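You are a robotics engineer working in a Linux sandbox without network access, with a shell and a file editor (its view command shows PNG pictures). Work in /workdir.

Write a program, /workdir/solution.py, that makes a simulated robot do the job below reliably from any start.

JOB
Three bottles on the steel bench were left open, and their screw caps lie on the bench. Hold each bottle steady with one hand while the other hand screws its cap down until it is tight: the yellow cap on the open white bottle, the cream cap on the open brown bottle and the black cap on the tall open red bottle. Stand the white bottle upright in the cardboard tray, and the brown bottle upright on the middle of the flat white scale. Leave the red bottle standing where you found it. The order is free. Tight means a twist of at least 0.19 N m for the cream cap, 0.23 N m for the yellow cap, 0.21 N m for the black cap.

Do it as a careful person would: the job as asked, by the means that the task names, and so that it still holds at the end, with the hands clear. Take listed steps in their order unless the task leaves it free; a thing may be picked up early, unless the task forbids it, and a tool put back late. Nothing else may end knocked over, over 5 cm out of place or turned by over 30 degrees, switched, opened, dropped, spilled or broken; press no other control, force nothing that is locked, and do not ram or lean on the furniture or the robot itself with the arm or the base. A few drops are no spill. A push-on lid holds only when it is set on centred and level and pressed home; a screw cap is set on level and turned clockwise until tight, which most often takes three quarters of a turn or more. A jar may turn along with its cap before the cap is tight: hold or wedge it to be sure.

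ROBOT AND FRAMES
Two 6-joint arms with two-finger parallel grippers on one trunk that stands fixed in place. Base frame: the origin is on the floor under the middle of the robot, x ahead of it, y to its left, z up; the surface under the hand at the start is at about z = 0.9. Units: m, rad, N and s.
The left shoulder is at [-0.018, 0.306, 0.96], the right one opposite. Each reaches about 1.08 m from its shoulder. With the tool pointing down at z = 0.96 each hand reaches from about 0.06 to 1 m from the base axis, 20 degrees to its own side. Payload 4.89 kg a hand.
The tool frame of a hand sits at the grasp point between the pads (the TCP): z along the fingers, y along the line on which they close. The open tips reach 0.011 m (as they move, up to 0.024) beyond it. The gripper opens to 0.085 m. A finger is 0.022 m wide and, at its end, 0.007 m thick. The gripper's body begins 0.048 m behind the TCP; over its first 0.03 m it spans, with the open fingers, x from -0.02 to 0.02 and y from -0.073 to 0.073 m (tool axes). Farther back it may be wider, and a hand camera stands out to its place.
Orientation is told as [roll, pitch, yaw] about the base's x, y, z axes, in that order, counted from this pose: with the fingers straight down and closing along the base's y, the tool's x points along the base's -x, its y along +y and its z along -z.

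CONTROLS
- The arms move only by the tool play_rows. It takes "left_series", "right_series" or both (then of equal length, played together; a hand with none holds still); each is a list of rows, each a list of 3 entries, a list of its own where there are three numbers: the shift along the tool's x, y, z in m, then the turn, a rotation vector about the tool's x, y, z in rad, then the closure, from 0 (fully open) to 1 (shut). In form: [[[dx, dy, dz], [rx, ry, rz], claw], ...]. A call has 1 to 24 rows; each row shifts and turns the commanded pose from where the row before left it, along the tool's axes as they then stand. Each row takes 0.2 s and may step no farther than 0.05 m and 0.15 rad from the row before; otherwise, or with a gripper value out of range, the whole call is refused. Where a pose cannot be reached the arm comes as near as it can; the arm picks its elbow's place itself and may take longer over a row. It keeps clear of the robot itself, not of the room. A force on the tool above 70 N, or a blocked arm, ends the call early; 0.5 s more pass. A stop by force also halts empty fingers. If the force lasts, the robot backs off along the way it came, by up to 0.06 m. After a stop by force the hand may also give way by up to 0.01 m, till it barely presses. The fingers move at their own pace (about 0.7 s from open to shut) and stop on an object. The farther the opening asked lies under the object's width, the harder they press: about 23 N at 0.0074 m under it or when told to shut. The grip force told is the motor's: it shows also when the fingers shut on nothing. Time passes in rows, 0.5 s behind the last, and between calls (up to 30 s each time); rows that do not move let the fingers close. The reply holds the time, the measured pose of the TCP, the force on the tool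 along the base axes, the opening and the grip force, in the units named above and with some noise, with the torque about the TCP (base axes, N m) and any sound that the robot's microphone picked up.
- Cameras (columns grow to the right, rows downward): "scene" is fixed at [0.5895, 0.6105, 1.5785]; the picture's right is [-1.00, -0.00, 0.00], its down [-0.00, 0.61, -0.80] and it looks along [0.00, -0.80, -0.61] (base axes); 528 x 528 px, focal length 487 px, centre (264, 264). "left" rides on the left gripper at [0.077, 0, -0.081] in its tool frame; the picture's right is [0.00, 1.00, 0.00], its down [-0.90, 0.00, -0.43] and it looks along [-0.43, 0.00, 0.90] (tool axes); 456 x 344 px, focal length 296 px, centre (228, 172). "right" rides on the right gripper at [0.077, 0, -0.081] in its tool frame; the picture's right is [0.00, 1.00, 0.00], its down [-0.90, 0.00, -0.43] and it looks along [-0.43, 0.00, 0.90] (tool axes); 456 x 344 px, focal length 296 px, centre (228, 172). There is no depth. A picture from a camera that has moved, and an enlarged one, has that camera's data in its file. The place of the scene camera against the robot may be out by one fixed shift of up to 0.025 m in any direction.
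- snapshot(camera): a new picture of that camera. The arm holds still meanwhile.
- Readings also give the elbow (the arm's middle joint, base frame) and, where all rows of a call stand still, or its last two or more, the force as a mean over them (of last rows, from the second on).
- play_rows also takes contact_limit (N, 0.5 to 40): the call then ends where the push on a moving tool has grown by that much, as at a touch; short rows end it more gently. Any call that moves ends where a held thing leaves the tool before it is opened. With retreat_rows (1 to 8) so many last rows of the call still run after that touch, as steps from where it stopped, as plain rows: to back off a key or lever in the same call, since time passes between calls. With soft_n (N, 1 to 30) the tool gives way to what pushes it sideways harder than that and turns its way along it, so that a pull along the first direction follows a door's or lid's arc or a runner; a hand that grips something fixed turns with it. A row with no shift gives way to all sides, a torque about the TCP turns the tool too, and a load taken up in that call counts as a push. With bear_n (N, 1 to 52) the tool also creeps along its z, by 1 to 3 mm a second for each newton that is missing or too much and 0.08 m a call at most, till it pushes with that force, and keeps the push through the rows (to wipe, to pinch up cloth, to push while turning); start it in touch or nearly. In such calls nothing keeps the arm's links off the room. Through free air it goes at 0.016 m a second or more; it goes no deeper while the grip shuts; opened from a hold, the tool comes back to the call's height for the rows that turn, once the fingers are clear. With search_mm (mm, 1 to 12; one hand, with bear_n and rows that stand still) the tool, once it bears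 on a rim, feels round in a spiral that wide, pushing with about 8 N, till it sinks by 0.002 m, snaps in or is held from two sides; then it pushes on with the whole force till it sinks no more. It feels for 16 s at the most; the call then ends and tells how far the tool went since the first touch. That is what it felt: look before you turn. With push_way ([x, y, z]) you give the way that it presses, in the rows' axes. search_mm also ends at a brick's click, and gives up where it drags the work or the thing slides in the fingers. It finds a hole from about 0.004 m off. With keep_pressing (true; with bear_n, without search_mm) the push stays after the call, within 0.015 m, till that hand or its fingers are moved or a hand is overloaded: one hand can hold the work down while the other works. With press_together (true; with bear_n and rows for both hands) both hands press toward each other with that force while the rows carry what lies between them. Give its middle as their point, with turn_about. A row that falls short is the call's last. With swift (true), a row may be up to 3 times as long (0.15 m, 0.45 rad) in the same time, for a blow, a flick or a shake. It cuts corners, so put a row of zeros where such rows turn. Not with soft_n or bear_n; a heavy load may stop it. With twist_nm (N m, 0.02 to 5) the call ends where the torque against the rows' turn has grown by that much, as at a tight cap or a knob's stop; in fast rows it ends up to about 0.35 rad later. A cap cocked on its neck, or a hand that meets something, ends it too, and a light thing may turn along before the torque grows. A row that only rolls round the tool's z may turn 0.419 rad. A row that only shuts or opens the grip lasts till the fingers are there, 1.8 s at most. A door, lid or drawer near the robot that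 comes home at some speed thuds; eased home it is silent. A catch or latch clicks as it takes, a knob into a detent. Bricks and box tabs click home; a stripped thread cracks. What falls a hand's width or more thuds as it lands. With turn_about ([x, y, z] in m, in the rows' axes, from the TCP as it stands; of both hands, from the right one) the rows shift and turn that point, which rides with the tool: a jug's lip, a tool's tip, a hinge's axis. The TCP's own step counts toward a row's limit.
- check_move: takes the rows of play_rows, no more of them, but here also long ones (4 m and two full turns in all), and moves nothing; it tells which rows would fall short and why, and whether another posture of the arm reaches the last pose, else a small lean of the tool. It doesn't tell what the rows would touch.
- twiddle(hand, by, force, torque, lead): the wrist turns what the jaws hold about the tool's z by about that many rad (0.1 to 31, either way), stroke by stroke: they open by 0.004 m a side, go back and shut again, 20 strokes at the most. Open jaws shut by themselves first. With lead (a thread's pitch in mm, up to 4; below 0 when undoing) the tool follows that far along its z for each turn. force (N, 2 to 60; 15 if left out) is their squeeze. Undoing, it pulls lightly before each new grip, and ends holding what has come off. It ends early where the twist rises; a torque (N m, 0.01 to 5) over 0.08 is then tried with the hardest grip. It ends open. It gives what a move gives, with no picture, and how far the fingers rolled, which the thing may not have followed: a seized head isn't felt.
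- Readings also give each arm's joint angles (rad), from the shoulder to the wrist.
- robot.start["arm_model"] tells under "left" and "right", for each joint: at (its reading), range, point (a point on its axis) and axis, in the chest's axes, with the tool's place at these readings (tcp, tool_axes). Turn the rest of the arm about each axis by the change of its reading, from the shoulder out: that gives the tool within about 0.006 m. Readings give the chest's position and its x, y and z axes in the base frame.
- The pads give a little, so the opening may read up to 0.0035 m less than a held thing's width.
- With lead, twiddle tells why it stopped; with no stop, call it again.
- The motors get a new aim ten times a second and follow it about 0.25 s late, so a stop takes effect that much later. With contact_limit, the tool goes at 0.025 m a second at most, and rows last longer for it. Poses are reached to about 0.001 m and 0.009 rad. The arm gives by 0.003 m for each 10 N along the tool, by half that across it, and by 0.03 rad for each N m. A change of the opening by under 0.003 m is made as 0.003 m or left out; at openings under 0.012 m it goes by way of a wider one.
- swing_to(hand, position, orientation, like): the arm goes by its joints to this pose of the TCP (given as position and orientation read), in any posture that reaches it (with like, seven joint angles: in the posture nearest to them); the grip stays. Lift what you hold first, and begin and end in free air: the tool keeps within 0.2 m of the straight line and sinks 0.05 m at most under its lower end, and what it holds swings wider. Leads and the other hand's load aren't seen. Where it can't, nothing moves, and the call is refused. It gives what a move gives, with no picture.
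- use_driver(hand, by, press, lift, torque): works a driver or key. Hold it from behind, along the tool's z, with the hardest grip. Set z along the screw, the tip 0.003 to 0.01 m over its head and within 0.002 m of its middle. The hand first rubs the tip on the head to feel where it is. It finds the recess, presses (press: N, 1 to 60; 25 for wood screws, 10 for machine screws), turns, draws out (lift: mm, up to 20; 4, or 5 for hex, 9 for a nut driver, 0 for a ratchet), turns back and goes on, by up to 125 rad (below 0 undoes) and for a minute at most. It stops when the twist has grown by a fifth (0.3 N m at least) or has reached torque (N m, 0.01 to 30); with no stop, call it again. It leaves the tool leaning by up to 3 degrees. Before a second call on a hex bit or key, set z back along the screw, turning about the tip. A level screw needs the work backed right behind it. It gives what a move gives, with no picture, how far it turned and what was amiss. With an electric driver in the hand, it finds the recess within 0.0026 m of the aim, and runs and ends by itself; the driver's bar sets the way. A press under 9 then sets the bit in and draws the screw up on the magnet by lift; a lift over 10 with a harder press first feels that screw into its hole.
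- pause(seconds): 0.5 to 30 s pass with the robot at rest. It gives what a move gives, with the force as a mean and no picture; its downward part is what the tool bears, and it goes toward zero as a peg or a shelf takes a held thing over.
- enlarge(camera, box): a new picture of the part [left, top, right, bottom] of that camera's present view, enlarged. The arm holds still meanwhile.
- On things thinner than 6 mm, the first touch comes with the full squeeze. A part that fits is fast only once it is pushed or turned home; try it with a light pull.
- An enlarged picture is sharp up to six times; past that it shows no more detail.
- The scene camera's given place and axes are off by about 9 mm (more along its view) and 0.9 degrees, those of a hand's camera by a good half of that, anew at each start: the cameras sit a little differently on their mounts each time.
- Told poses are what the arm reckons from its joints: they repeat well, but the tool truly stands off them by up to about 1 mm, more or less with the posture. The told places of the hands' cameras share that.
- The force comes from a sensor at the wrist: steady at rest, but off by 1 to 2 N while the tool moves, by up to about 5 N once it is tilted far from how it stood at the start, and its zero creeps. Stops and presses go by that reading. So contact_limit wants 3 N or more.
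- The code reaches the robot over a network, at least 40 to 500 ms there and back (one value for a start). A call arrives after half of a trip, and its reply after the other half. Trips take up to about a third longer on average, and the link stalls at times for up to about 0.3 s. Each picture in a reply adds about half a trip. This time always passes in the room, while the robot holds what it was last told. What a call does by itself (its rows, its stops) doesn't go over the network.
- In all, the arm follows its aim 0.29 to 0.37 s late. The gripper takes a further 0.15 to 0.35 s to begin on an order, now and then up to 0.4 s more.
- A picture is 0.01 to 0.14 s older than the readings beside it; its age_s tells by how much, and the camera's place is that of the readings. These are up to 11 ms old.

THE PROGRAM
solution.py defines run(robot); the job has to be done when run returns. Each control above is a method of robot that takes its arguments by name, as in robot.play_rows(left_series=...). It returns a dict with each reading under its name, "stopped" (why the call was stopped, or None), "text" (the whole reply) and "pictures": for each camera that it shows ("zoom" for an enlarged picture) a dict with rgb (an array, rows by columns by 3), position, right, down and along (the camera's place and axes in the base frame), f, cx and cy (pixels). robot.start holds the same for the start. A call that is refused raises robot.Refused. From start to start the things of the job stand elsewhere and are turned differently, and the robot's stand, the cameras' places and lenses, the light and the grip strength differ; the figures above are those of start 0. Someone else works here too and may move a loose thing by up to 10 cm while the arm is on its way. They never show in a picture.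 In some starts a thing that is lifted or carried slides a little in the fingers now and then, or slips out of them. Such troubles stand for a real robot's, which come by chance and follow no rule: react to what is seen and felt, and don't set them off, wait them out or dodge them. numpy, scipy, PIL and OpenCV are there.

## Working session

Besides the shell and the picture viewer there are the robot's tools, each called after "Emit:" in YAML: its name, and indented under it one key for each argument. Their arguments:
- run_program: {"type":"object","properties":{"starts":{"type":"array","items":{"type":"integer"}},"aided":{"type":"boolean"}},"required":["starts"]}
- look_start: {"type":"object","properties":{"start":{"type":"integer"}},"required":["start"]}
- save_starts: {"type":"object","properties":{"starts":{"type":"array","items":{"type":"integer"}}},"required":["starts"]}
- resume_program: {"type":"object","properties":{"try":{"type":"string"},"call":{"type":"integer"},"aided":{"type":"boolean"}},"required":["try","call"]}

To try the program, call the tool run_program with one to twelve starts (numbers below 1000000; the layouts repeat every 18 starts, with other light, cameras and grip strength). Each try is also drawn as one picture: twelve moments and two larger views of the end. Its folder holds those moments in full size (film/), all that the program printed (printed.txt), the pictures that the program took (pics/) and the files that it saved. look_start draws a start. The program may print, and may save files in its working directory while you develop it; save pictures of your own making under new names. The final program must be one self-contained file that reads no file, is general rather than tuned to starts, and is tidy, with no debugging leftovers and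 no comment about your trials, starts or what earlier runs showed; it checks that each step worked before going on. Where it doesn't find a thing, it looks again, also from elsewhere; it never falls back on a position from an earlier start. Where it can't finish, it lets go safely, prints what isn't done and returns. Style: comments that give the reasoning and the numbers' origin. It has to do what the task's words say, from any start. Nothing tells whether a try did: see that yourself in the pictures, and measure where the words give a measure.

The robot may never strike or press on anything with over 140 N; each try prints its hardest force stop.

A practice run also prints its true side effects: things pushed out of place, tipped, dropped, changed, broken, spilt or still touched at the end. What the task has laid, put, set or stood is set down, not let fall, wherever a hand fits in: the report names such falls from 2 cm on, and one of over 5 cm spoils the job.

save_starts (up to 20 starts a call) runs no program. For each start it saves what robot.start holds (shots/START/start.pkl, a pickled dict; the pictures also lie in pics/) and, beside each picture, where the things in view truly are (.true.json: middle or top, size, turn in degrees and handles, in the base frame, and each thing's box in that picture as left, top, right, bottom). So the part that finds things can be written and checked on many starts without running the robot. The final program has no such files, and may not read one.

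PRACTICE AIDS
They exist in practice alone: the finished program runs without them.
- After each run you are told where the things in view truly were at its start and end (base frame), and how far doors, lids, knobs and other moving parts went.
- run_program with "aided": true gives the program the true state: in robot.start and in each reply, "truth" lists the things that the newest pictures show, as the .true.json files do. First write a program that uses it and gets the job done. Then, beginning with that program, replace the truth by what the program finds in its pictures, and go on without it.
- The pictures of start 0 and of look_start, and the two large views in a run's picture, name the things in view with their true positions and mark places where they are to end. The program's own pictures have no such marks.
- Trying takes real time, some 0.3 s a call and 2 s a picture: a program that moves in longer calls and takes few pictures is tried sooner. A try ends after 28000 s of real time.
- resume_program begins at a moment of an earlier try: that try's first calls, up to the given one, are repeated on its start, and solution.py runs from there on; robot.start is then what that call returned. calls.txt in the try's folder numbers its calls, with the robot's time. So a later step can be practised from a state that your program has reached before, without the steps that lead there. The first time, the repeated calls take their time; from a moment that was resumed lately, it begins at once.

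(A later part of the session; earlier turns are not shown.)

View /workdir/dev/t.png

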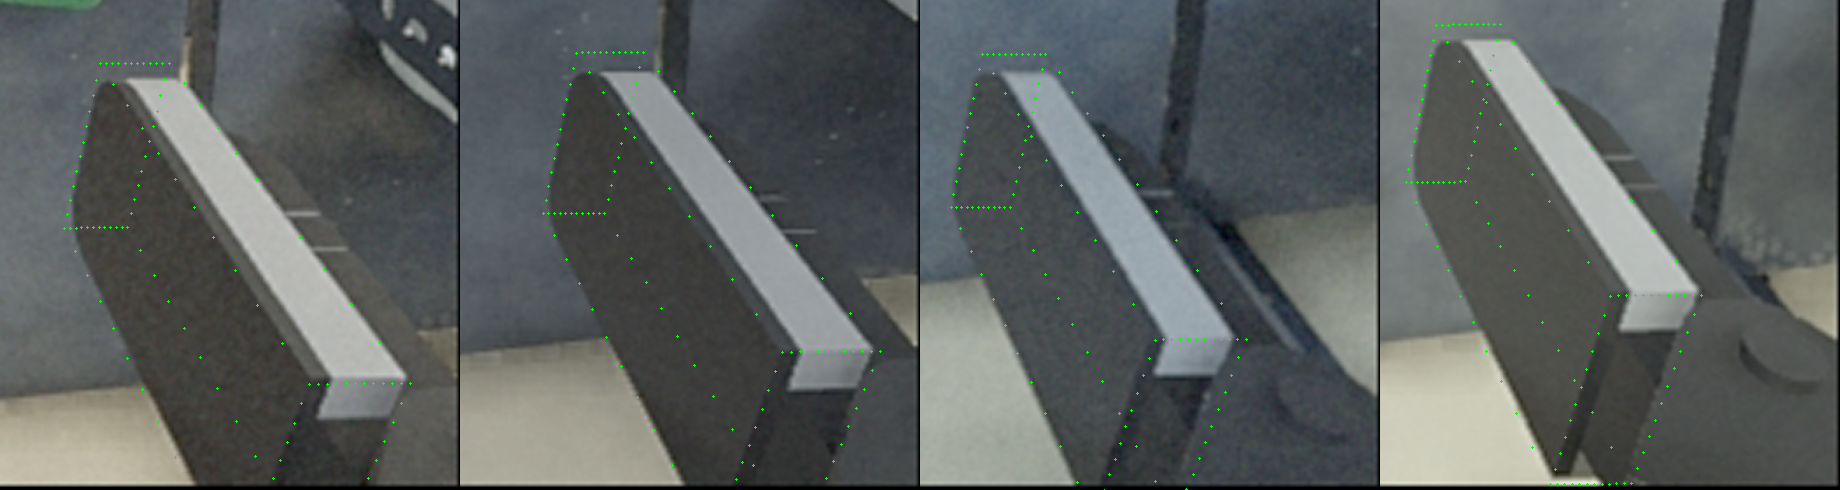

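```bash
cd /workdir; ls -la dev; cat /tmp/bash_jobs.1000/57fa3f970eaa/rc; tail -50 /tmp/bash_jobs.1000/57fa3f970eaa/stdout; tail -20 /tmp/bash_jobs.1000/57fa3f970eaa/stderr; tail -30 /tmp/pin.txt; ps aux | grep python | head
```

```text
total 18024
drwxr-xr-x 2 agent agent    4096 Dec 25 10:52 .
drwxr-xr-x 7 agent agent    4096 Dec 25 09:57 ..
-rw-r--r-- 1 agent agent   38187 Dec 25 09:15 aided1.py
-rw-r--r-- 1 agent agent    2354 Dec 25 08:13 base.py
-rw-r--r-- 1 agent agent    1436 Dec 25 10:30 data.py
-rw-r--r-- 1 agent agent    1176 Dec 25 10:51 evalfind.py
-rw-r--r-- 1 agent agent    1269 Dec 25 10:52 evalpin.py
-rw-r--r-- 1 agent agent    2639 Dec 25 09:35 fake.py
-rw-r--r-- 1 agent agent    3011 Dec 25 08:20 feas.py
-rw-r--r-- 1 agent agent     885 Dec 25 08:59 layouts.py
-rw-r--r-- 1 agent agent 1958963 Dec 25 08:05 m_left0.png
-rw-r--r-- 1 agent agent 1914031 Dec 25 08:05 m_left1.png
-rw-r--r-- 1 agent agent 1933594 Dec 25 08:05 m_right0.png
-rw-r--r-- 1 agent agent 1936986 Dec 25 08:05 m_right1.png
-rw-r--r-- 1 agent agent 2512281 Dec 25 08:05 m_scene0.png
-rw-r--r-- 1 agent agent 2539320 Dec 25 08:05 m_scene1.png
-rw-r--r-- 1 agent agent 2456260 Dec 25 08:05 m_scene2.png
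-rwxr-xr-x 1 agent agent     174 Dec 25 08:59 mk.sh
-rw-r--r-- 1 agent agent     529 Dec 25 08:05 montage.py
-rw-r--r-- 1 agent agent    1305 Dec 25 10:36 overlay.py
-rw-r--r-- 1 agent agent    6781 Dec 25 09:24 p1_geom.py
-rw-r--r-- 1 agent agent   11555 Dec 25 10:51 p2_vision.py
-rw-r--r-- 1 agent agent    7651 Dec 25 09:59 p3_motion.py
-rw-r--r-- 1 agent agent    4901 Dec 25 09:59 p3b_eyes_aided.py
-rw-r--r-- 1 agent agent   21174 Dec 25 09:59 p4_job.py
-rw-r--r-- 1 agent agent    3758 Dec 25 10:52 padcal.pkl
-rw-r--r-- 1 agent agent     978 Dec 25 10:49 padcal.py
-rw-r--r-- 1 agent agent    1296 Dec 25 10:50 padfit.py
-rw-r--r-- 1 agent agent     823 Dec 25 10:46 plotfind.py
-rw-r--r-- 1 agent agent    1029 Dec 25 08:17 rect.py
-rw-r--r-- 1 agent agent    3571 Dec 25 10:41 refcal.pkl
-rw-r--r-- 1 agent agent    1941 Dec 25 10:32 refcal.py
-rw-r--r-- 1 agent agent    2574 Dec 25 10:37 shapefit.py
-rw-r--r-- 1 agent agent     806 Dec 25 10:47 showfind.py
-rw-r--r-- 1 agent agent  940127 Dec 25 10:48 t.png
-rw-r--r-- 1 agent agent 1353413 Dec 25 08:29 t2.png
-rw-r--r-- 1 agent agent  693023 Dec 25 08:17 t3.png
-rw-r--r-- 1 agent agent     481 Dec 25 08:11 tile.py
-rw-r--r-- 1 agent agent    1629 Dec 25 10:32 vis.py
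mean [ 0.06 -0.08 -0.22  0.61] sd [0.55 0.83 1.03 0.07] max [2.37 2.94 5.82 0.75] min match 0.4150100394021362
011_start15 28 red [-2.47  0.71  0.58  1.    0.91 -0.5 ]
011_start15 29 red [-2.57  0.79  0.58  1.    0.91 -0.5 ]
011_start17 11 white held [2.59 0.64 0.51 0.87 0.71 0.  ]
011_start17 21 brown side [3.71 0.3  0.38 0.87 0.41 0.  ]
011_start19 5 white [2.64 1.36 0.57 1.   0.79 0.  ]
011_start19 12 white side [ 4.04 -0.27  0.53  0.94  0.98  0.  ]
011_start19 18 brown [2.41 1.12 0.49 1.   0.64 0.  ]
011_start7 5 white [3.18 0.29 0.5  1.   0.67 0.  ]
011_start7 7 white [ 2.64 -2.05  0.53  1.    0.81  0.  ]
011_start7 9 white [ 2.92 -1.83  0.54  1.    0.82  0.  ]
011_start7 10 white [ 3.05 -2.05  0.54  1.    0.81  0.  ]
011_start7 12 white side [ 2.24 -1.55  0.56  0.88  0.99  0.  ]
011_start7 24 brown side [ 2.85 -0.31  0.46  0.94  0.44  0.  ]
011_start8 17 brown [1.95 1.67 0.51 1.   0.62 0.  ]
011_start8 23 brown held [1.34 2.68 0.32 0.99 0.54 0.  ]
011_start8 38 red held [ 0.95  3.16  0.4   0.88  0.61 -0.5 ]
black        16 mean [-0.3   0.36] sd [0.64 0.79] match [0.41 0.45 0.51] seen 1.0 fill 0.95 yaw 0.0
black lean   6 mean [-0.77  0.39] sd [0.76 1.43] match [0.49 0.5  0.57] seen 1.0 fill 0.7 yaw 0.0
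brown        68 mean [0.21 0.43] sd [1.02 1.23] match [0.41 0.43 0.47] seen 1.0 fill 0.57 yaw 0.0
brown held   16 mean [0.92 0.19] sd [1.14 1.26] match [0.32 0.33 0.35] seen 0.91 fill 0.48 yaw 0.0
brown lean   5 mean [-1.23  0.79] sd [1.39 0.63] match [0.4  0.4  0.41] seen 0.74 fill 0.48 yaw 0.0
brown side   12 mean [ 1.26 -0.3 ] sd [2.9  0.77] match [0.3  0.33 0.36] seen 0.82 fill 0.28 yaw 0.0
cream        16 mean [-0.18  0.31] sd [0.79 0.88] match [0.64 0.66 0.72] seen 1.0 fill 0.96 yaw 0.0
cream lean   2 mean [-1.15  1.85] sd [0.63 1.83] match [0.59 0.6  0.63] seen 1.0 fill 0.96 yaw 0.0
red          44 mean [-1.15  0.09] sd [1.25 1.33] match [0.46 0.52 0.57] seen 0.92 fill 0.7 yaw 2.0
red held     16 mean [-0.66  0.23] sd [1.23 1.32] match [0.4  0.49 0.51] seen 0.88 fill 0.57 yaw 2.5
white        90 mean [ 0.74 -0.37] sd [1.25 0.85] match [0.5  0.52 0.6 ] seen 1.0 fill 0.65 yaw 0.0
white held   18 mean [ 0.69 -0.09] sd [0.89 0.74] match [0.46 0.49 0.51] seen 0.87 fill 0.57 yaw 0.0
white side   19 mean [ 1.06 -0.34] sd [1.38 0.68] match [0.37 0.43 0.53] seen 0.76 fill 0.56 yaw 0.0
yellow       18 mean [ 0.42 -0.38] sd [0.81 0.61] match [0.74 0.75 0.77] seen 1.0 fill 0.96 yaw 0.0
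agent     2976  0.0  0.0   4320  2648 ?        S    11:02   0:00 grep pythoncat: /tmp/bash_jobs.1000/57fa3f970eaa/rc: No such file or directory
```

```bash
cd /workdir/dev; cat p1_geom.py p2_vision.py
```

```text
import itertools
from collections import namedtuple

import cv2
import numpy as np
from scipy import ndimage, optimize
from scipy.spatial import ConvexHull
from scipy.spatial.distance import cdist
from scipy.spatial.transform import Rotation

BENCH = 0.9

Bottle = namedtuple("Bottle", "cap goal height neck half outline")
Cap = namedtuple("Cap", "radius height tight")
BOTTLES = {
    "white": Bottle("yellow", "tray", 0.197, 0.0122, (0.034, 0.034),
                    ((0.155, 0.034, 0.034), (0.175, 0.027, 0.027), (0.200, 0.015, 0.015))),
    "brown": Bottle("cream", "scale", 0.185, 0.012, (0.034, 0.034),
                    ((0.142, 0.034, 0.034), (0.164, 0.028, 0.028), (0.188, 0.015, 0.015))),
    "red": Bottle("black", None, 0.266, 0.015, (0.056, 0.029),
                  ((0.195, 0.056, 0.029), (0.225, 0.049, 0.027), (0.238, 0.032, 0.022),
                   (0.269, 0.019, 0.019))),
}
CAPS = {"yellow": Cap(0.015, 0.022, 0.23), "cream": Cap(0.015, 0.019, 0.19),
        "black": Cap(0.0185, 0.028, 0.21)}
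TRAY_HALF, TRAY_RIM, TRAY_FLOOR = (0.0825, 0.12), 0.055, 0.004
SCALE_HALF, SCALE_TOP, PAN_SHIFT = (0.11, 0.085), 0.018, 0.018
OPEN = 0.085
CAMERA = np.array([0.077, 0.0, -0.081])
FINGERS_DOWN = np.diag([-1.0, 1.0, -1.0])


def wrap(angle):
    return (angle + np.pi) % (2 * np.pi) - np.pi


def heading(yaw):
    return np.array([np.cos(yaw), np.sin(yaw)])


def frames(poses):
    poses = np.asarray(poses, float)
    cy, sy = np.cos(poses[..., 3]), np.sin(poses[..., 3])
    cl, sl = np.cos(poses[..., 4]), np.sin(poses[..., 4])
    x = np.stack([-cy * cl, -sy * cl, -sl], -1)
    y = np.stack([-sy, cy, 0 * cy], -1)
    z = np.stack([cy * sl, sy * sl, -cl], -1)
    return np.stack([x, y, z], -1)


def tip_reach(width):
    return float(np.interp(width, (0.0, 0.03, 0.045, 0.068, OPEN), (0.024, 0.0235, 0.022, 0.017, 0.011)))


def hand_balls(width):
    half, tip = width / 2, tip_reach(width)
    balls = [(0, 0, -0.09, 0.03), (0.081, 0, -0.099, 0.021), (0.052, 0, -0.114, 0.012)]
    balls += [(0, 0, -back, 0.041) for back in np.arange(0.125, 0.28, 0.03)]
    for side in (-1, 1):
        balls += [(0, side * (half + 0.015), tip - 0.056, 0.018),
                  (0, side * (0.036 + 0.45 * half), -0.058, 0.019),
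                  (0, side * (0.048 + 0.12 * half), -0.078, 0.02),
                  (0, side * 0.018, -0.068, 0.021),
                  (-0.041, side * 0.008, -0.096, 0.016), (-0.041, side * 0.008, -0.112, 0.016)]
    balls += [(0, side * (half + 0.004), tip - back, 0.011) for side in (-1, 1) for back in (0.011, 0.024, 0.037)]
    return np.array(balls)


BULKY = len(hand_balls(OPEN)) - 6
ARM, FOREARM = 22, slice(8, 17)


class Linkage:
    def __init__(self, model, chest):
        point, axis = np.array(model["point"]), np.array(model["axis"])
        tool_z = np.array(model["tool_axes"][2])
        across = axis[1]

        def apart(a, b, way):
            return np.linalg.norm(np.cross(point[a] - point[b], way))

        self.base = point[0] + chest
        self.upper, self.fore = apart(3, 1, across), apart(4, 3, across)
        self.offset = (point[5] - point[0]) @ across
        self.wrist = apart(6, 5, tool_z)
        self.tool = (np.array(model["tcp"]) - point[5]) @ tool_z

    def pan(self, wrist_xy):
        way = np.asarray(wrist_xy) - self.base[:2]
        out = np.sqrt(np.maximum((way ** 2).sum(-1) - self.offset ** 2, 1e-6))
        return np.arctan2(way[..., 1], way[..., 0]) - np.arctan2(self.offset, out), out

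    def balls(self, poses, hand):
        poses = np.atleast_2d(poses)
        axes = frames(poses)
        z = axes[:, :, 2]
        centre = poses[:, :3] - self.tool * z
        pan, out = self.pan(centre[:, :2])
        ahead = np.stack([np.cos(pan), np.sin(pan), 0 * pan], -1)
        across = np.stack([-np.sin(pan), np.cos(pan), 0 * pan], -1)
        link = np.cross(z, across)
        bend = np.linalg.norm(link, axis=1)
        link /= np.maximum(bend, 1e-6)[:, None]
        knee = centre - self.wrist * link
        wrist = knee - self.offset * across
        r, h = ((wrist - self.base) * ahead).sum(1), wrist[:, 2] - self.base[2]
        span = np.hypot(r, h)
        rise = np.arctan2(h, r) + np.arccos(np.clip(
            (self.upper ** 2 + span ** 2 - self.fore ** 2) / (2 * self.upper * span), -1, 1))
        elbow = self.base + self.upper * (np.cos(rise)[:, None] * ahead + np.outer(np.sin(rise), (0, 0, 1)))
        roll = np.abs(poses[:, 3] - pan)
        slack = np.minimum.reduce([self.upper + self.fore - span, span - 0.2, out - 0.2,
                                   (bend - 0.3) * 0.3, (2.96 - roll) * 0.3])
        side = self.offset * across
        inward = np.sign(self.offset) * across
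        parts = [(self.base + side + (elbow - self.base) * t, 0.062) for t in np.linspace(0.2, 1, 6)]
        parts += [(elbow + side / 2, 0.062), (elbow, 0.062)]
        parts += [(elbow + (wrist - elbow) * t, 0.045) for t in np.linspace(0.125, 1, 8)]
        parts += [(wrist - 0.025 * inward, 0.045), (wrist + side / 3, 0.043), (wrist + side * 2 / 3, 0.043)]
        parts += [(knee + link * t, 0.045) for t in (-0.025, 0.015, 0.055)]
        centres = np.concatenate([np.stack([p for p, _ in parts], 1),
                                  poses[:, None, :3] + np.einsum("nij,mj->nmi", axes, hand[:, :3])], 1)
        return centres, np.concatenate([[radius for _, radius in parts], hand[:, 3]]), slack


def prisms(name, place):
    x, y, yaw, foot = place
    if name in BOTTLES:
        return [(x, y, yaw, a, b, b if a == b else 0.02, foot + top) for top, a, b in BOTTLES[name].outline]
    if name in CAPS:
        radius = CAPS[name].radius
        return [(x, y, yaw, radius, radius, radius, foot + CAPS[name].height)]
    if name == "scale":
        x, y = place[:2] - PAN_SHIFT * heading(yaw)
        return [(x, y, yaw, *SCALE_HALF, 0.02, SCALE_TOP + 0.003)]
    a, b = TRAY_HALF
    walls = [(*(place[:2] + side * a * heading(yaw)), yaw, 0.003, b) for side in (-1, 1)]
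    walls += [(*(place[:2] + side * b * heading(yaw + np.pi / 2)), yaw, a, 0.003) for side in (-1, 1)]
    return [(*wall, 0.0, TRAY_RIM) for wall in walls]


def distance(points, solids):
    least = np.full(points.shape[:-1], 1.0)
    for x, y, yaw, a, b, corner, top in solids:
        dx, dy = points[..., 0] - x, points[..., 1] - y
        u = np.abs(dx * np.cos(yaw) + dy * np.sin(yaw)) - a + corner
        v = np.abs(dy * np.cos(yaw) - dx * np.sin(yaw)) - b + corner
        flat = np.hypot(np.maximum(u, 0), np.maximum(v, 0)) + np.minimum(np.maximum(u, v), 0) - corner
        high = points[..., 2] - BENCH - top
        least = np.minimum(least, np.hypot(np.maximum(flat, 0), np.maximum(high, 0))
                           + np.minimum(np.maximum(flat, high), 0))
    return least


# rings: (height, half length, half width, corner radius) in mm; a list per convex part
SHAPES = {
    "white": [[(0, 28), (4, 31.7), (12, 34.4), (100, 34.2), (115, 27)],
              [(115, 26), (129, 33.2), (153, 32.5), (165, 25), (175, 14)], [(175, 13), (197, 12.7)]],
    "brown": [[(0, 28), (12, 34), (130, 33.5), (135, 32), (148, 28), (158, 21), (167, 13)], [(167, 12), (185, 12)]],
    "red": [[(0, 55, 24, 3), (25, 56, 29, 3.2), (179, 56, 29, 3), (194, 51.5, 28, 3), (220, 41, 24.5, 2.6), (238, 18)],
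            [(238, 15), (266, 14.7)]],
    "yellow": [[(0, 15), (22, 15)]],
    "cream": [[(0, 15), (19, 15)]],
    "black": [[(0, 18.3), (28, 18.3)]],
    "tray": [[(0, 82.5, 120, 200), (55, 82.5, 120, 200)]],
    "scale": [[(13, 110, 85, 12), (18, 109, 85, 12)]],
}
# colour, then discs (height, radius) in mm that are all of that colour
PATCHES = {
    "white": ("pale", (110, 27), (145, 31), (170, 16)),
    "brown": ("brown", (115, 32), (145, 29), (175, 12)),
    "red": ("red", (150, 32), (190, 30), (225, 22)),
    "yellow": ("yellow", (18, 15)),
    "cream": ("pale", (16, 15)),
    "black": ("black", (20, 18)),
    "tray": ("card", (30, 100)),
    "scale": ("pale", (18, 90)),
}
TURNED = ("red", "tray", "scale")
PAD_EDGES = np.array([[(11, 1.25, 7), (11, 1.25, -27.6)], [(11, 6.45, 7), (11, 6.45, -27.6)],
                      [(11, 1.25, 7), (11, 6.45, 7)], [(7.6, 1.25, -27.6), (7.6, 6.45, -27.6)]])

Sighting = namedtuple("Sighting", "place match seen points normals")


def ring(height, a, b=None, power=2):
    circle = heading((np.arange(48) + 0.5) * np.pi / 24).T
    flat = np.sign(circle) * np.abs(circle) ** (2 / power) * (a, b or a)
    return np.column_stack([flat, np.full(48, height)]) / 1000


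def convex_parts(name, capped):
    parts = [np.vstack([ring(*sizes) for sizes in part]) for part in SHAPES[name]]
    if capped:
        cap = BOTTLES[name].cap
        parts.append(convex_parts(cap, False)[0] + [0, 0, BOTTLES[name].height + 0.004 - CAPS[cap].height])
    if name == "scale":
        parts[0] -= [PAN_SHIFT, 0, 0]
    return parts


def placed(points, place):
    cos, sin = heading(place[2])
    return points @ np.array([[cos, sin, 0], [-sin, cos, 0], [0, 0, 1]]) + [*place[:2], BENCH + place[3]]


def ramp(value, zero, one):
    return np.clip((value - zero) / (one - zero), 0, 1)


class View:
    def __init__(self, picture, mount, balls):
        self.told = np.array(picture["position"]), np.array([picture[key] for key in ("right", "down", "along")])
        self.focal, self.centre = picture["f"], np.array([picture["cx"], picture["cy"]]) - 0.5
        self.size = np.array(picture["rgb"].shape[1::-1])
        self.aim(mount)
        self.balls = balls[np.linalg.norm(balls[:, :3] - self.eye, axis=1) > balls[:, 3] + 0.025]
        rgb = cv2.GaussianBlur(picture["rgb"].astype(np.float32), (0, 0), 0.8)
        self.edges = self.edge_map(rgb)
        self.colours = self.colour_maps(rgb)

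    def aim(self, mount):
        position, axes = self.told
        self.eye = position + mount[:3] @ axes
        self.axes = Rotation.from_rotvec(mount[3:]).as_matrix() @ axes

    @staticmethod
    def edge_map(rgb):
        root = np.sqrt(rgb + 8)
        grey = root.mean(2, keepdims=True)
        layers = np.dstack([grey, 1.5 * cv2.GaussianBlur(root - grey, (0, 0), 0.7)])
        gx, gy = (cv2.Sobel(layers, cv2.CV_32F, dx, 1 - dx) for dx in (1, 0))
        xx, yy, xy = (gx * gx).sum(2), (gy * gy).sum(2), (gx * gy).sum(2)
        strongest = cv2.dilate(xx + yy, np.ones((5, 5))) + 3 * np.median(xx + yy)
        return np.dstack([xx - yy, 2 * xy]) / strongest[..., None]

    @staticmethod
    def colour_maps(rgb):
        r, g, b = np.log(rgb + 8).transpose(2, 0, 1)
        red, yellow, light = r - g, g - b, (r + g + b) / 3
        around = np.log(cv2.medianBlur(np.exp(light).clip(0, 255).astype(np.uint8), 151).astype(np.float32))
        return {"yellow": ramp(yellow, 0.12, 0.3) * ramp(red / np.maximum(yellow, 0.1), 0.35, 0.22),
                "card": ramp(yellow, 0.12, 0.28) * ramp(np.abs(red / np.maximum(yellow, 0.1) - 0.55), 0.4, 0.27),
                "red": ramp(red - 2 * yellow, 0.12, 0.35) * ramp(red, 0.1, 0.25) * ramp(light, 3.3, 3.8),
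                "brown": ramp(red - 0.7 * yellow, 0.03, 0.2) * ramp(light, 4.2, 3.8),
                "pale": ramp(np.maximum(red, yellow), 0.3, 0.2) * ramp(light, 4.5, 4.95),
                "black": ramp(light - around, 0.3, -0.2) * ramp(np.maximum(red, yellow / 2), 0.25, 0.12)}

    def project(self, points):
        local = (points - self.eye) @ self.axes.T
        return self.centre + self.focal * local[..., :2] / np.maximum(local[..., 2:], 0.01)

    def read(self, image, points):
        return cv2.remap(image, self.project(points).astype(np.float32), None, cv2.INTER_LINEAR)

    def shows(self, points, solids):
        pixels = self.project(points)
        rays, centres = points - self.eye, self.balls[:, :3] - self.eye
        along = np.clip(rays @ centres.T / (rays ** 2).sum(1, keepdims=True), 0, 1)
        clear = np.linalg.norm(along[..., None] * rays[:, None] - centres, axis=2) > self.balls[:, 3]
        steps = points - np.linspace(0.02, 0.8, 24)[:, None, None] * rays
        return (((pixels > 2) & (pixels < self.size - 3)).all(1) & clear.all(1)
                & (distance(steps, solids) > -0.002).all(0))

    def outline(self, parts, place):
        parts = [placed(part, place) for part in parts]
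        top = parts[-1][-48:]
        if self.eye[2] > top[0, 2] + 0.05:
            parts.append(top)
        hulls = [ConvexHull(self.project(part)) for part in parts]
        spacing = max(hull.area for hull in hulls) / 100
        points, normals = [], []
        for part, hull in zip(parts, hulls):
            corners = np.append(hull.vertices, hull.vertices[0])
            sides = np.diff(hull.points[corners], axis=0)
            run = np.append(0, np.cumsum(np.linalg.norm(sides, axis=1)))
            marks = np.arange(spacing / 2, run[-1], spacing)
            spots = np.column_stack([np.interp(marks, run, part[corners, k]) for k in range(3)])
            pixels = self.project(spots)
            outer = np.ones(len(marks), bool)
            for other in hulls:
                if other is not hull and part is not top:
                    outer &= (pixels @ other.equations[:, :2].T + other.equations[:, 2]).max(1) > 0.3
            points.append(spots[outer])
            normals.append(np.arctan2(-sides[:, 0], sides[:, 1])[np.searchsorted(run, marks) - 1][outer])
        return np.vstack(points), np.concatenate(normals)

    def match(self, points, normals):
        edges = self.read(self.edges, points)
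        return edges[..., 0] @ np.cos(2 * normals) + edges[..., 1] @ np.sin(2 * normals)

    def pad_offset(self, pose, axes, width):
        lines = np.array([[(x, side * (width / 2 + y), z) for x, y, z in line]
                          for line in PAD_EDGES / 1000 for side in (-1, 1)]) @ axes.T + pose[:3]
        points = np.linspace(lines[:, 0], lines[:, 1], 10)[1:-1].reshape(-1, 3)
        runs = np.diff(self.project(lines), axis=1)[:, 0]
        normals = np.tile(np.arctan2(-runs[:, 0], runs[:, 1]), 8)
        offset = np.zeros(3)
        for count, step in ((24, 0.0006), (5, 0.00015)):
            ticks = np.arange(-count, count + 1) * step
            offsets = offset + np.stack(np.meshgrid(ticks, ticks, 2 * ticks), -1)
            match = np.array([self.match(points - sheet.reshape(-1, 1, 3) @ self.axes, normals) for sheet in offsets])
            offset = offsets.reshape(-1, 3)[match.argmax()]
        return offset, match.max() / len(points)

    def candidates(self, name, centre, reach):
        colour, *discs = PATCHES[name]
        cell = 0.003 if name in CAPS else 0.006
        ticks = np.arange(-reach - 0.1, reach + 0.1, cell)
        grid = np.stack(np.meshgrid(centre[0] + ticks, centre[1] + ticks, [BENCH + centre[3]]), -1)[:, :, 0]
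        score = 0
        for height, radius in np.array(discs) / 1000:
            plan = self.read(self.colours[colour], grid + [0, 0, height])
            span = int(1.6 * radius / cell) + 1
            out = np.hypot(*np.mgrid[-span:span + 1, -span:span + 1]) * cell / radius
            inner, outer = out < 0.9, (out > 1.25) & (out < 1.6)
            score += cv2.filter2D(plan, -1, inner / inner.sum() - 0.5 * outer / outer.sum()) / len(discs)
        wanted = (score > 0.15) & (np.linalg.norm(grid[..., :2] - centre[:2], axis=2) <= reach)
        if name in CAPS and wanted.any():
            rim = self.project(grid[wanted][:, None] + ring(*SHAPES[name][0][-1])[::3])
            runs = np.roll(rim, 1, 1) - np.roll(rim, -1, 1)
            normals = 2 * np.arctan2(-runs[..., 0], runs[..., 1])
            edges = np.vstack([cv2.remap(self.edges, rows.astype(np.float32), None, cv2.INTER_LINEAR)
                               for rows in np.array_split(rim, 1 + len(rim) // 30000)])
            score[wanted] = (edges[..., 0] * np.cos(normals) + edges[..., 1] * np.sin(normals)).mean(1)
        score[~wanted] = 0
        peaks = (score == ndimage.maximum_filter(score, 9)) & (score > 0.1)
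        return grid[peaks][np.argsort(-score[peaks])]

    def fit(self, name, parts, place, solids, reach, yaws):
        pixel = np.linalg.norm(placed(parts[-1], place).mean(0) - self.eye) / self.focal
        for half, step, turns in ((max(reach, 6 * pixel), 1.5 * pixel, yaws - place[2]),
                                  (4 * pixel, 0.7 * pixel, np.radians(np.arange(-4, 5))),
                                  (0.6 * pixel, 0.15 * pixel, np.radians((-0.5, 0, 0.5)))):
            ticks = np.arange(-round(half / step), round(half / step) + 1) * step
            shifts = np.stack(np.meshgrid(ticks, ticks, [0.0]), -1).reshape(-1, 3)
            best = None
            for turn in turns if name in TURNED else [0.0]:
                trial = place + [0, 0, turn, 0]
                points, normals = self.outline(parts, trial)
                seen = self.shows(points, solids)
                if seen.mean() < 0.3:
                    continue
                points, normals = points[seen], normals[seen]
                match = self.match(points + shifts[:, None], normals) / (len(seen) * np.sqrt(seen.mean()))
                shift = shifts[match.argmax()]
                if best is None or match.max() > best.match:
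                    best = Sighting(trial + [*shift, 0], match.max(), seen.mean(), points + shift, normals)
            if best is None:
                return None
            place = best.place
        return best

    def filled(self, name, place, solids):
        colour, *discs = PATCHES[name]
        points = placed(np.vstack([ring(height, share * radius)[::4] for height, radius in discs
                                   for share in (0.3, 0.7)]), place)
        seen = self.shows(points, solids)
        return self.read(self.colours[colour], points[None])[0] @ seen / (seen.sum() + 1)

    def search(self, name, capped, solids, centre, reach):
        parts, found = convex_parts(name, capped), []
        spots = self.candidates(name, centre, reach)
        for spot in spots[self.shows(spots + [0, 0, PATCHES[name][1][0] / 1000], solids)][:4]:
            sighting = self.fit(name, parts, np.array([*spot[:2], 0, centre[3]]), solids,
                                0.0 if name in CAPS else 0.04, np.radians(np.arange(-90, 90, 7.5)))
            if sighting:
                found.append((sighting, self.filled(name, sighting.place, solids)))
        return found
```

```bash
cd /workdir/dev; cat p3_motion.py p3b_eyes_aided.py
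```

```text
class Setback(Exception):
    """A step did not work out, so the job has to look again and plan anew."""


def sample(path, step, turn):
    poses = [np.asarray(path[0], float)]
    for a, b in itertools.pairwise(np.asarray(path, float)):
        count = max(np.linalg.norm(b[:3] - a[:3]) / step, np.linalg.norm(b[3:] - a[3:]) / turn, 1)
        poses.extend(np.linspace(a, b, int(np.ceil(count)) + 1)[1:])
    return np.array(poses)


def shifted(pose, up=0.0, back=0.0):
    return pose + [*(-back * heading(pose[3])), up, 0, 0]


class Hand:
    def __init__(self, name, start):
        self.name = name
        self.linkage = Linkage(start["arm_model"][name], np.array(start["chest position"]))
        self.claw = 0.0
        self.load = np.zeros((0, 4))
        self.holds = None
        self.mount = np.zeros(6)
        self.calibrated = False
        self.read(start)

    def read(self, reply):
        position = np.array(reply[f"{self.name}_position"])
        self.axes = Rotation.from_euler("xyz", reply[f"{self.name}_orientation"]).as_matrix() @ FINGERS_DOWN
        _, y, z = self.axes.T
        pan = self.linkage.pan((position - self.linkage.tool * z)[:2])[0]
        yaw = pan + wrap(np.arctan2(-y[0], y[1]) - pan)
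        self.pose = np.array([*position, yaw, np.arctan2(z[:2] @ heading(yaw), -z[2])])
        self.width = reply[f"{self.name}_gripper_width"]
        self.force = np.array(reply.get(f"{self.name}_mean force", reply[f"{self.name}_ft_force"]))
        self.squeeze = reply[f"{self.name}_finger_force"]
        self.twist = reply[f"{self.name}_moment"][2]

    def shape(self, width=None):
        return np.vstack([hand_balls(self.width if width is None else width), self.load])

    def facing(self, xy):
        return float(self.linkage.pan(xy[:2])[0])


class Rig:
    TIGHTEST = 0.005
    ROOMY = 0.045

    def __init__(self, robot):
        self.robot = robot
        self.hands = [Hand(name, robot.start) for name in ("left", "right")]
        self.places = {}
        self.fence = []

    def other(self, hand):
        return self.hands[1 - self.hands.index(hand)]

    def call(self, control, **options):
        try:
            reply = getattr(self.robot, control)(**options)
        except self.robot.Refused as refusal:
            raise Setback(f"{control} was refused: {refusal}") from refusal
        if "left_position" in reply:
            for hand in self.hands:
                hand.read(reply)
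        return reply

    def play(self, hand, rows, **options):
        for first in range(0, len(rows), 24):
            reply = self.call("play_rows", **{f"{hand.name}_series": rows[first:first + 24]}, **options)
            if reply["stopped"]:
                break
        return reply["stopped"]

    @staticmethod
    def rows(hand, poses):
        axes = frames(poses)
        axes[0] = hand.axes
        return [[(a.T @ (q[:3] - p[:3])).tolist(), Rotation.from_matrix(a.T @ b).as_rotvec().tolist(), hand.claw]
                for p, q, a, b in zip(poses, poses[1:], axes, axes[1:])]

    def reaches(self, hand, path):
        step = 0.1
        while len(poses := sample([hand.pose, *path], step, 3 * step)) > 25:
            step *= 1.2
        reply = self.call("check_move", **{f"{hand.name}_series": self.rows(hand, poses)})
        if "fall short" in reply["text"]: log("CHECK", hand.name, reply["text"][:70], reply["text"][70:140], np.array(path))
        return "fall short" not in reply["text"]

    def move(self, hand, *path, step=0.04, turn=0.14, **options):
        poses = sample([hand.pose, *path], step, turn)
        rows = self.rows(hand, poses)
        stopped = self.play(hand, rows, **options)
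        miss = np.abs(hand.pose - poses[-1])
        if not options and (miss[:3].max() > 0.006 or miss[3:].max() > 0.05):
            raise Setback(f"the {hand.name} hand fell short ({stopped})")
        return stopped

    def settle(self, hand, pose):
        for _ in range(3):
            self.move(hand, pose, step=0.02)
            if np.linalg.norm((hand.pose - pose) * (1, 1, 1, 0, 0.1)) < 0.0007:
                break

    def jaws(self, hand, width):
        hand.claw = float(np.clip(1 - width / OPEN, 0, 1))
        self.play(hand, [[[0, 0, 0], [0, 0, 0], hand.claw]])

    def solids(self, ignore=()):
        held = [hand.holds for hand in self.hands if hand.holds in CAPS]
        return self.fence + [solid for name, place in self.places.items() if name not in (*ignore, *held)
                             for solid in prisms(name, place)]

    def room(self, hand, poses, shape=None, ignore=(), partner=None):
        shape = hand.shape() if shape is None else shape
        poses = np.asarray(poses, float)
        centres, radii, slack = hand.linkage.balls(poses.reshape(-1, 5), shape)
        gaps = distance(centres, self.solids(ignore)) - radii
        bulky = ARM + BULKY
        gaps[:, :bulky] = np.minimum(gaps, centres[..., 2] - radii - BENCH + 0.012)[:, :bulky]
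        if partner is None:
            other = self.other(hand)
            partner = other.linkage.balls(other.pose, other.shape())
        if len(partner):
            for ball, radius in zip(partner[0][0], partner[1]):
                gaps = np.minimum(gaps, cdist(centres.reshape(-1, 3), [ball]).reshape(gaps.shape) - radii - radius)
        own = np.linalg.norm(centres[:, FOREARM, None] - centres[:, None, ARM:bulky], axis=-1)
        own = (own - radii[FOREARM, None] - radii[ARM:bulky]).min((1, 2))
        return np.minimum.reduce([gaps.min(1), 2 * slack, 3 * (own - 0.021)]).reshape(poses.shape[:-1])

    def fence_in(self):
        xy = np.array([place[:2] for place in self.places.values()])
        (near, right), (far, left) = xy.min(0), xy.max(0)
        self.fence = [(x, y, 0.0, 1.0, 1.0, 0.0, 2.0) for x, y in (
            (far + 1.09, 0.0), (near + 1.13, left + 1.27), (near + 1.13, right - 1.35))]

    def cost(self, hand, path, **options):
        poses = sample(path, 0.025, 0.15)
        room = self.room(hand, poses, **options)
        if room.min() < min(self.TIGHTEST, room[0] - 0.001):
            return np.inf
        steps = np.linalg.norm(np.diff(poses, axis=0) * (1, 1, 1, 0.15, 0.15), axis=1)
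        return float(steps @ (1 + 40 * np.maximum(0, 1 - room[1:] / self.ROOMY) ** 2))

    def way(self, hand, goal, then=()):
        start, goal = hand.pose, np.asarray(goal, float)
        paths = [[start, goal]]
        for high, inward in itertools.product((0.0, 1.17, 1.23, 1.29, 1.36), (0.0, 0.15, 0.3)):
            first, last = start.copy(), goal.copy()
            first[2] = last[2] = max(high, start[2], goal[2])
            ends = [np.append(p[:2] + inward * (hand.linkage.base[:2] - p[:2]), p[2:]) for p in (first, last)]
            middle = (ends[0] + ends[1]) / 2
            paths += [[start, *ends, goal], [start, first, middle, last, goal],
                      [start, first, ends[1], goal], [start, ends[0], last, goal]]
        costs = np.array([self.cost(hand, path) for path in paths])
        for index in np.unique(costs.round(3), return_index=True)[1][:5]:
            if costs[index] < np.inf and self.reaches(hand, [*paths[index][1:], *then]):
                return paths[index][1:]
        return None

    def travel(self, hand, goal):
        path = self.way(hand, goal)
        if path is None:
            raise Setback(f"the {hand.name} hand has no clear way")
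        self.move(hand, *path)

    def park(self, hand):
        side = np.sign(hand.linkage.base[1])
        rest = np.array([0.38, side * 0.42, 1.3, 0.0, 0.0])
        if np.abs(hand.pose - rest).max() > 0.02:
            self.travel(hand, rest)


import pickle
LOG = []
def log(*a):
    with open("log.txt", "a") as f:
        print(" ".join(str(np.round(x, 3).tolist() if isinstance(x, (np.ndarray, float)) else (x[:70] if isinstance(x, str) else x)) for x in a).replace("np.float64", ""), file=f)
NAMES={'fabric whitener bottle':'white','pine disinfectant bottle':'brown','red floor cleaner bottle':'red','display tray':'tray','kitchen scale pan':'scale','black cap':'black','cream cap':'cream','yellow cap':'yellow'}
class Eyes(Rig):
    def __init__(self, robot):
        super().__init__(robot)
        self.truth = {}; self.raw = {}; self.count = 0
        self.take(robot.start)
        for hand in self.hands:
            self.keep(hand, robot.start["pictures"][hand.name], "start")

    def take(self, reply):
        for th in reply.get("truth", []):
            if th["name"] in NAMES:
                n = NAMES[th["name"]]; p = th.get("centre", th.get("top"))
                foot = th["foot_top_z"][0] - BENCH if "foot_top_z" in th else 0.0
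                new = np.array([p[0], p[1], np.radians(th["yaw"]) + (np.pi / 2 if n == "scale" else 0), foot])
                if n in self.truth and np.linalg.norm(new[:2] - self.truth[n][:2]) > 0.008 and n not in [h.holds for h in self.hands] + [BOTTLES[b].cap for b in getattr(self, 'tight', ())]:
                    log("TRUTH MOVED", n, self.truth[n], new, th.get("tilt"), "hands", self.hands[0].pose, self.hands[1].pose)
                self.truth[n] = new; self.raw[n] = th

    def call(self, control, **options):
        reply = super().call(control, **options)
        self.take(reply)
        odd = [k for k in reply if not k.startswith(("left", "right", "chest", "text", "truth", "pict", "stopped", "time", "taken", "the left", "the right", "every row")) and "times;" not in k]
        if odd or (reply.get("stopped") and "contact_limit" not in options and "bear_n" not in options):
            log("ODD", control, reply.get("time_s"), str(reply.get("stopped"))[:200].split("\n"), {k: reply[k] for k in odd})
        return reply

    def keep(self, hand, pic, tag):
        self.count += 1
        cv2.imwrite(f"v{self.count:03d}.png", np.ascontiguousarray(pic["rgb"][:, :, ::-1]))
        LOG.append(dict(n=self.count, tag=tag, cam=hand.name, pic={k: v for k, v in pic.items() if k != "rgb"}, truth=dict(self.truth), raw=dict(self.raw),
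                        hands={h.name: dict(pose=h.pose, axes=h.axes, width=h.width, holds=h.holds, load=h.load) for h in self.hands}))
        pickle.dump(LOG, open("views.pkl", "wb"))

    def glance(self, hand, tag="glance"):
        pic = self.call("snapshot", camera=hand.name)["pictures"][hand.name]
        self.keep(hand, pic, tag)
        if hand.holds and hand.holds in self.raw:
            th = self.raw[hand.holds]
            log("  held", hand.holds, "rel", (np.array(th["centre"]) - hand.pose[:3]) * 1e3, "tilt", th.get("tilt"), "w", hand.width)
        return pic

    def sight(self, poses, point, ignore):
        eyes = poses[:, :3] + frames(poses) @ CAMERA
        return distance(np.linspace(eyes, np.broadcast_to(point, eyes.shape), 8), self.solids(ignore)).min(0)

    def vantage(self, hand, xy, aside=0.0):
        way = xy[:2] - hand.linkage.base[:2]
        far, bearing = np.linalg.norm(way), np.arctan2(way[1], way[0]) + aside
        off = max(0.15, far - 0.62)
        lean = max(0.0, np.arctan2(off + 0.07, 0.5) - 0.45)
        return np.array([*(xy[:2] - off * heading(bearing)), 1.33, bearing, lean])

    def watch(self, hand, name):
        try:
            self.travel(hand, self.vantage(hand, self.places[name]))
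        except Setback as s:
            log("no vantage", str(s))
        self.glance(hand, "watch " + name)

    def survey(self):
        for hand, pose in zip(self.hands, ([0.56, 0.2, 1.34, -0.15, 0], [0.6, -0.24, 1.34, 0.1, 0])):
            self.travel(hand, np.array(pose, float))
            self.glance(hand, "survey")
        if len(self.truth) < 8:
            self.call("snapshot", camera="scene")
        for n, p in self.truth.items():
            if n not in [BOTTLES[b].cap for b in self.tight]:
                self.places[n] = p
        if not self.fence: self.fence_in()
        log("survey", {k: np.round(v, 3).tolist() for k, v in self.places.items()})

    def calibrate(self, hand, name):
        if hand.calibrated:
            return
        top = mouth(name, self.places[name])
        for turn, up in ((-1.57, HOVER), (1.57, HOVER), (0, HOVER)):
            self.travel(hand, np.array([*top[:2], top[2] + up, hand.facing(top) + turn, 0]))
            self.pinpoint(hand, name, "calib")
        hand.calibrated = True

    def pinpoint(self, hand, name, tag="pin"):
        pic = self.glance(hand, f"{tag} {name}")
        self.places[name] = self.truth[name].copy()
        if name in CAPS:
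            self.places[name][3] = 0
        return self.places[name]
```

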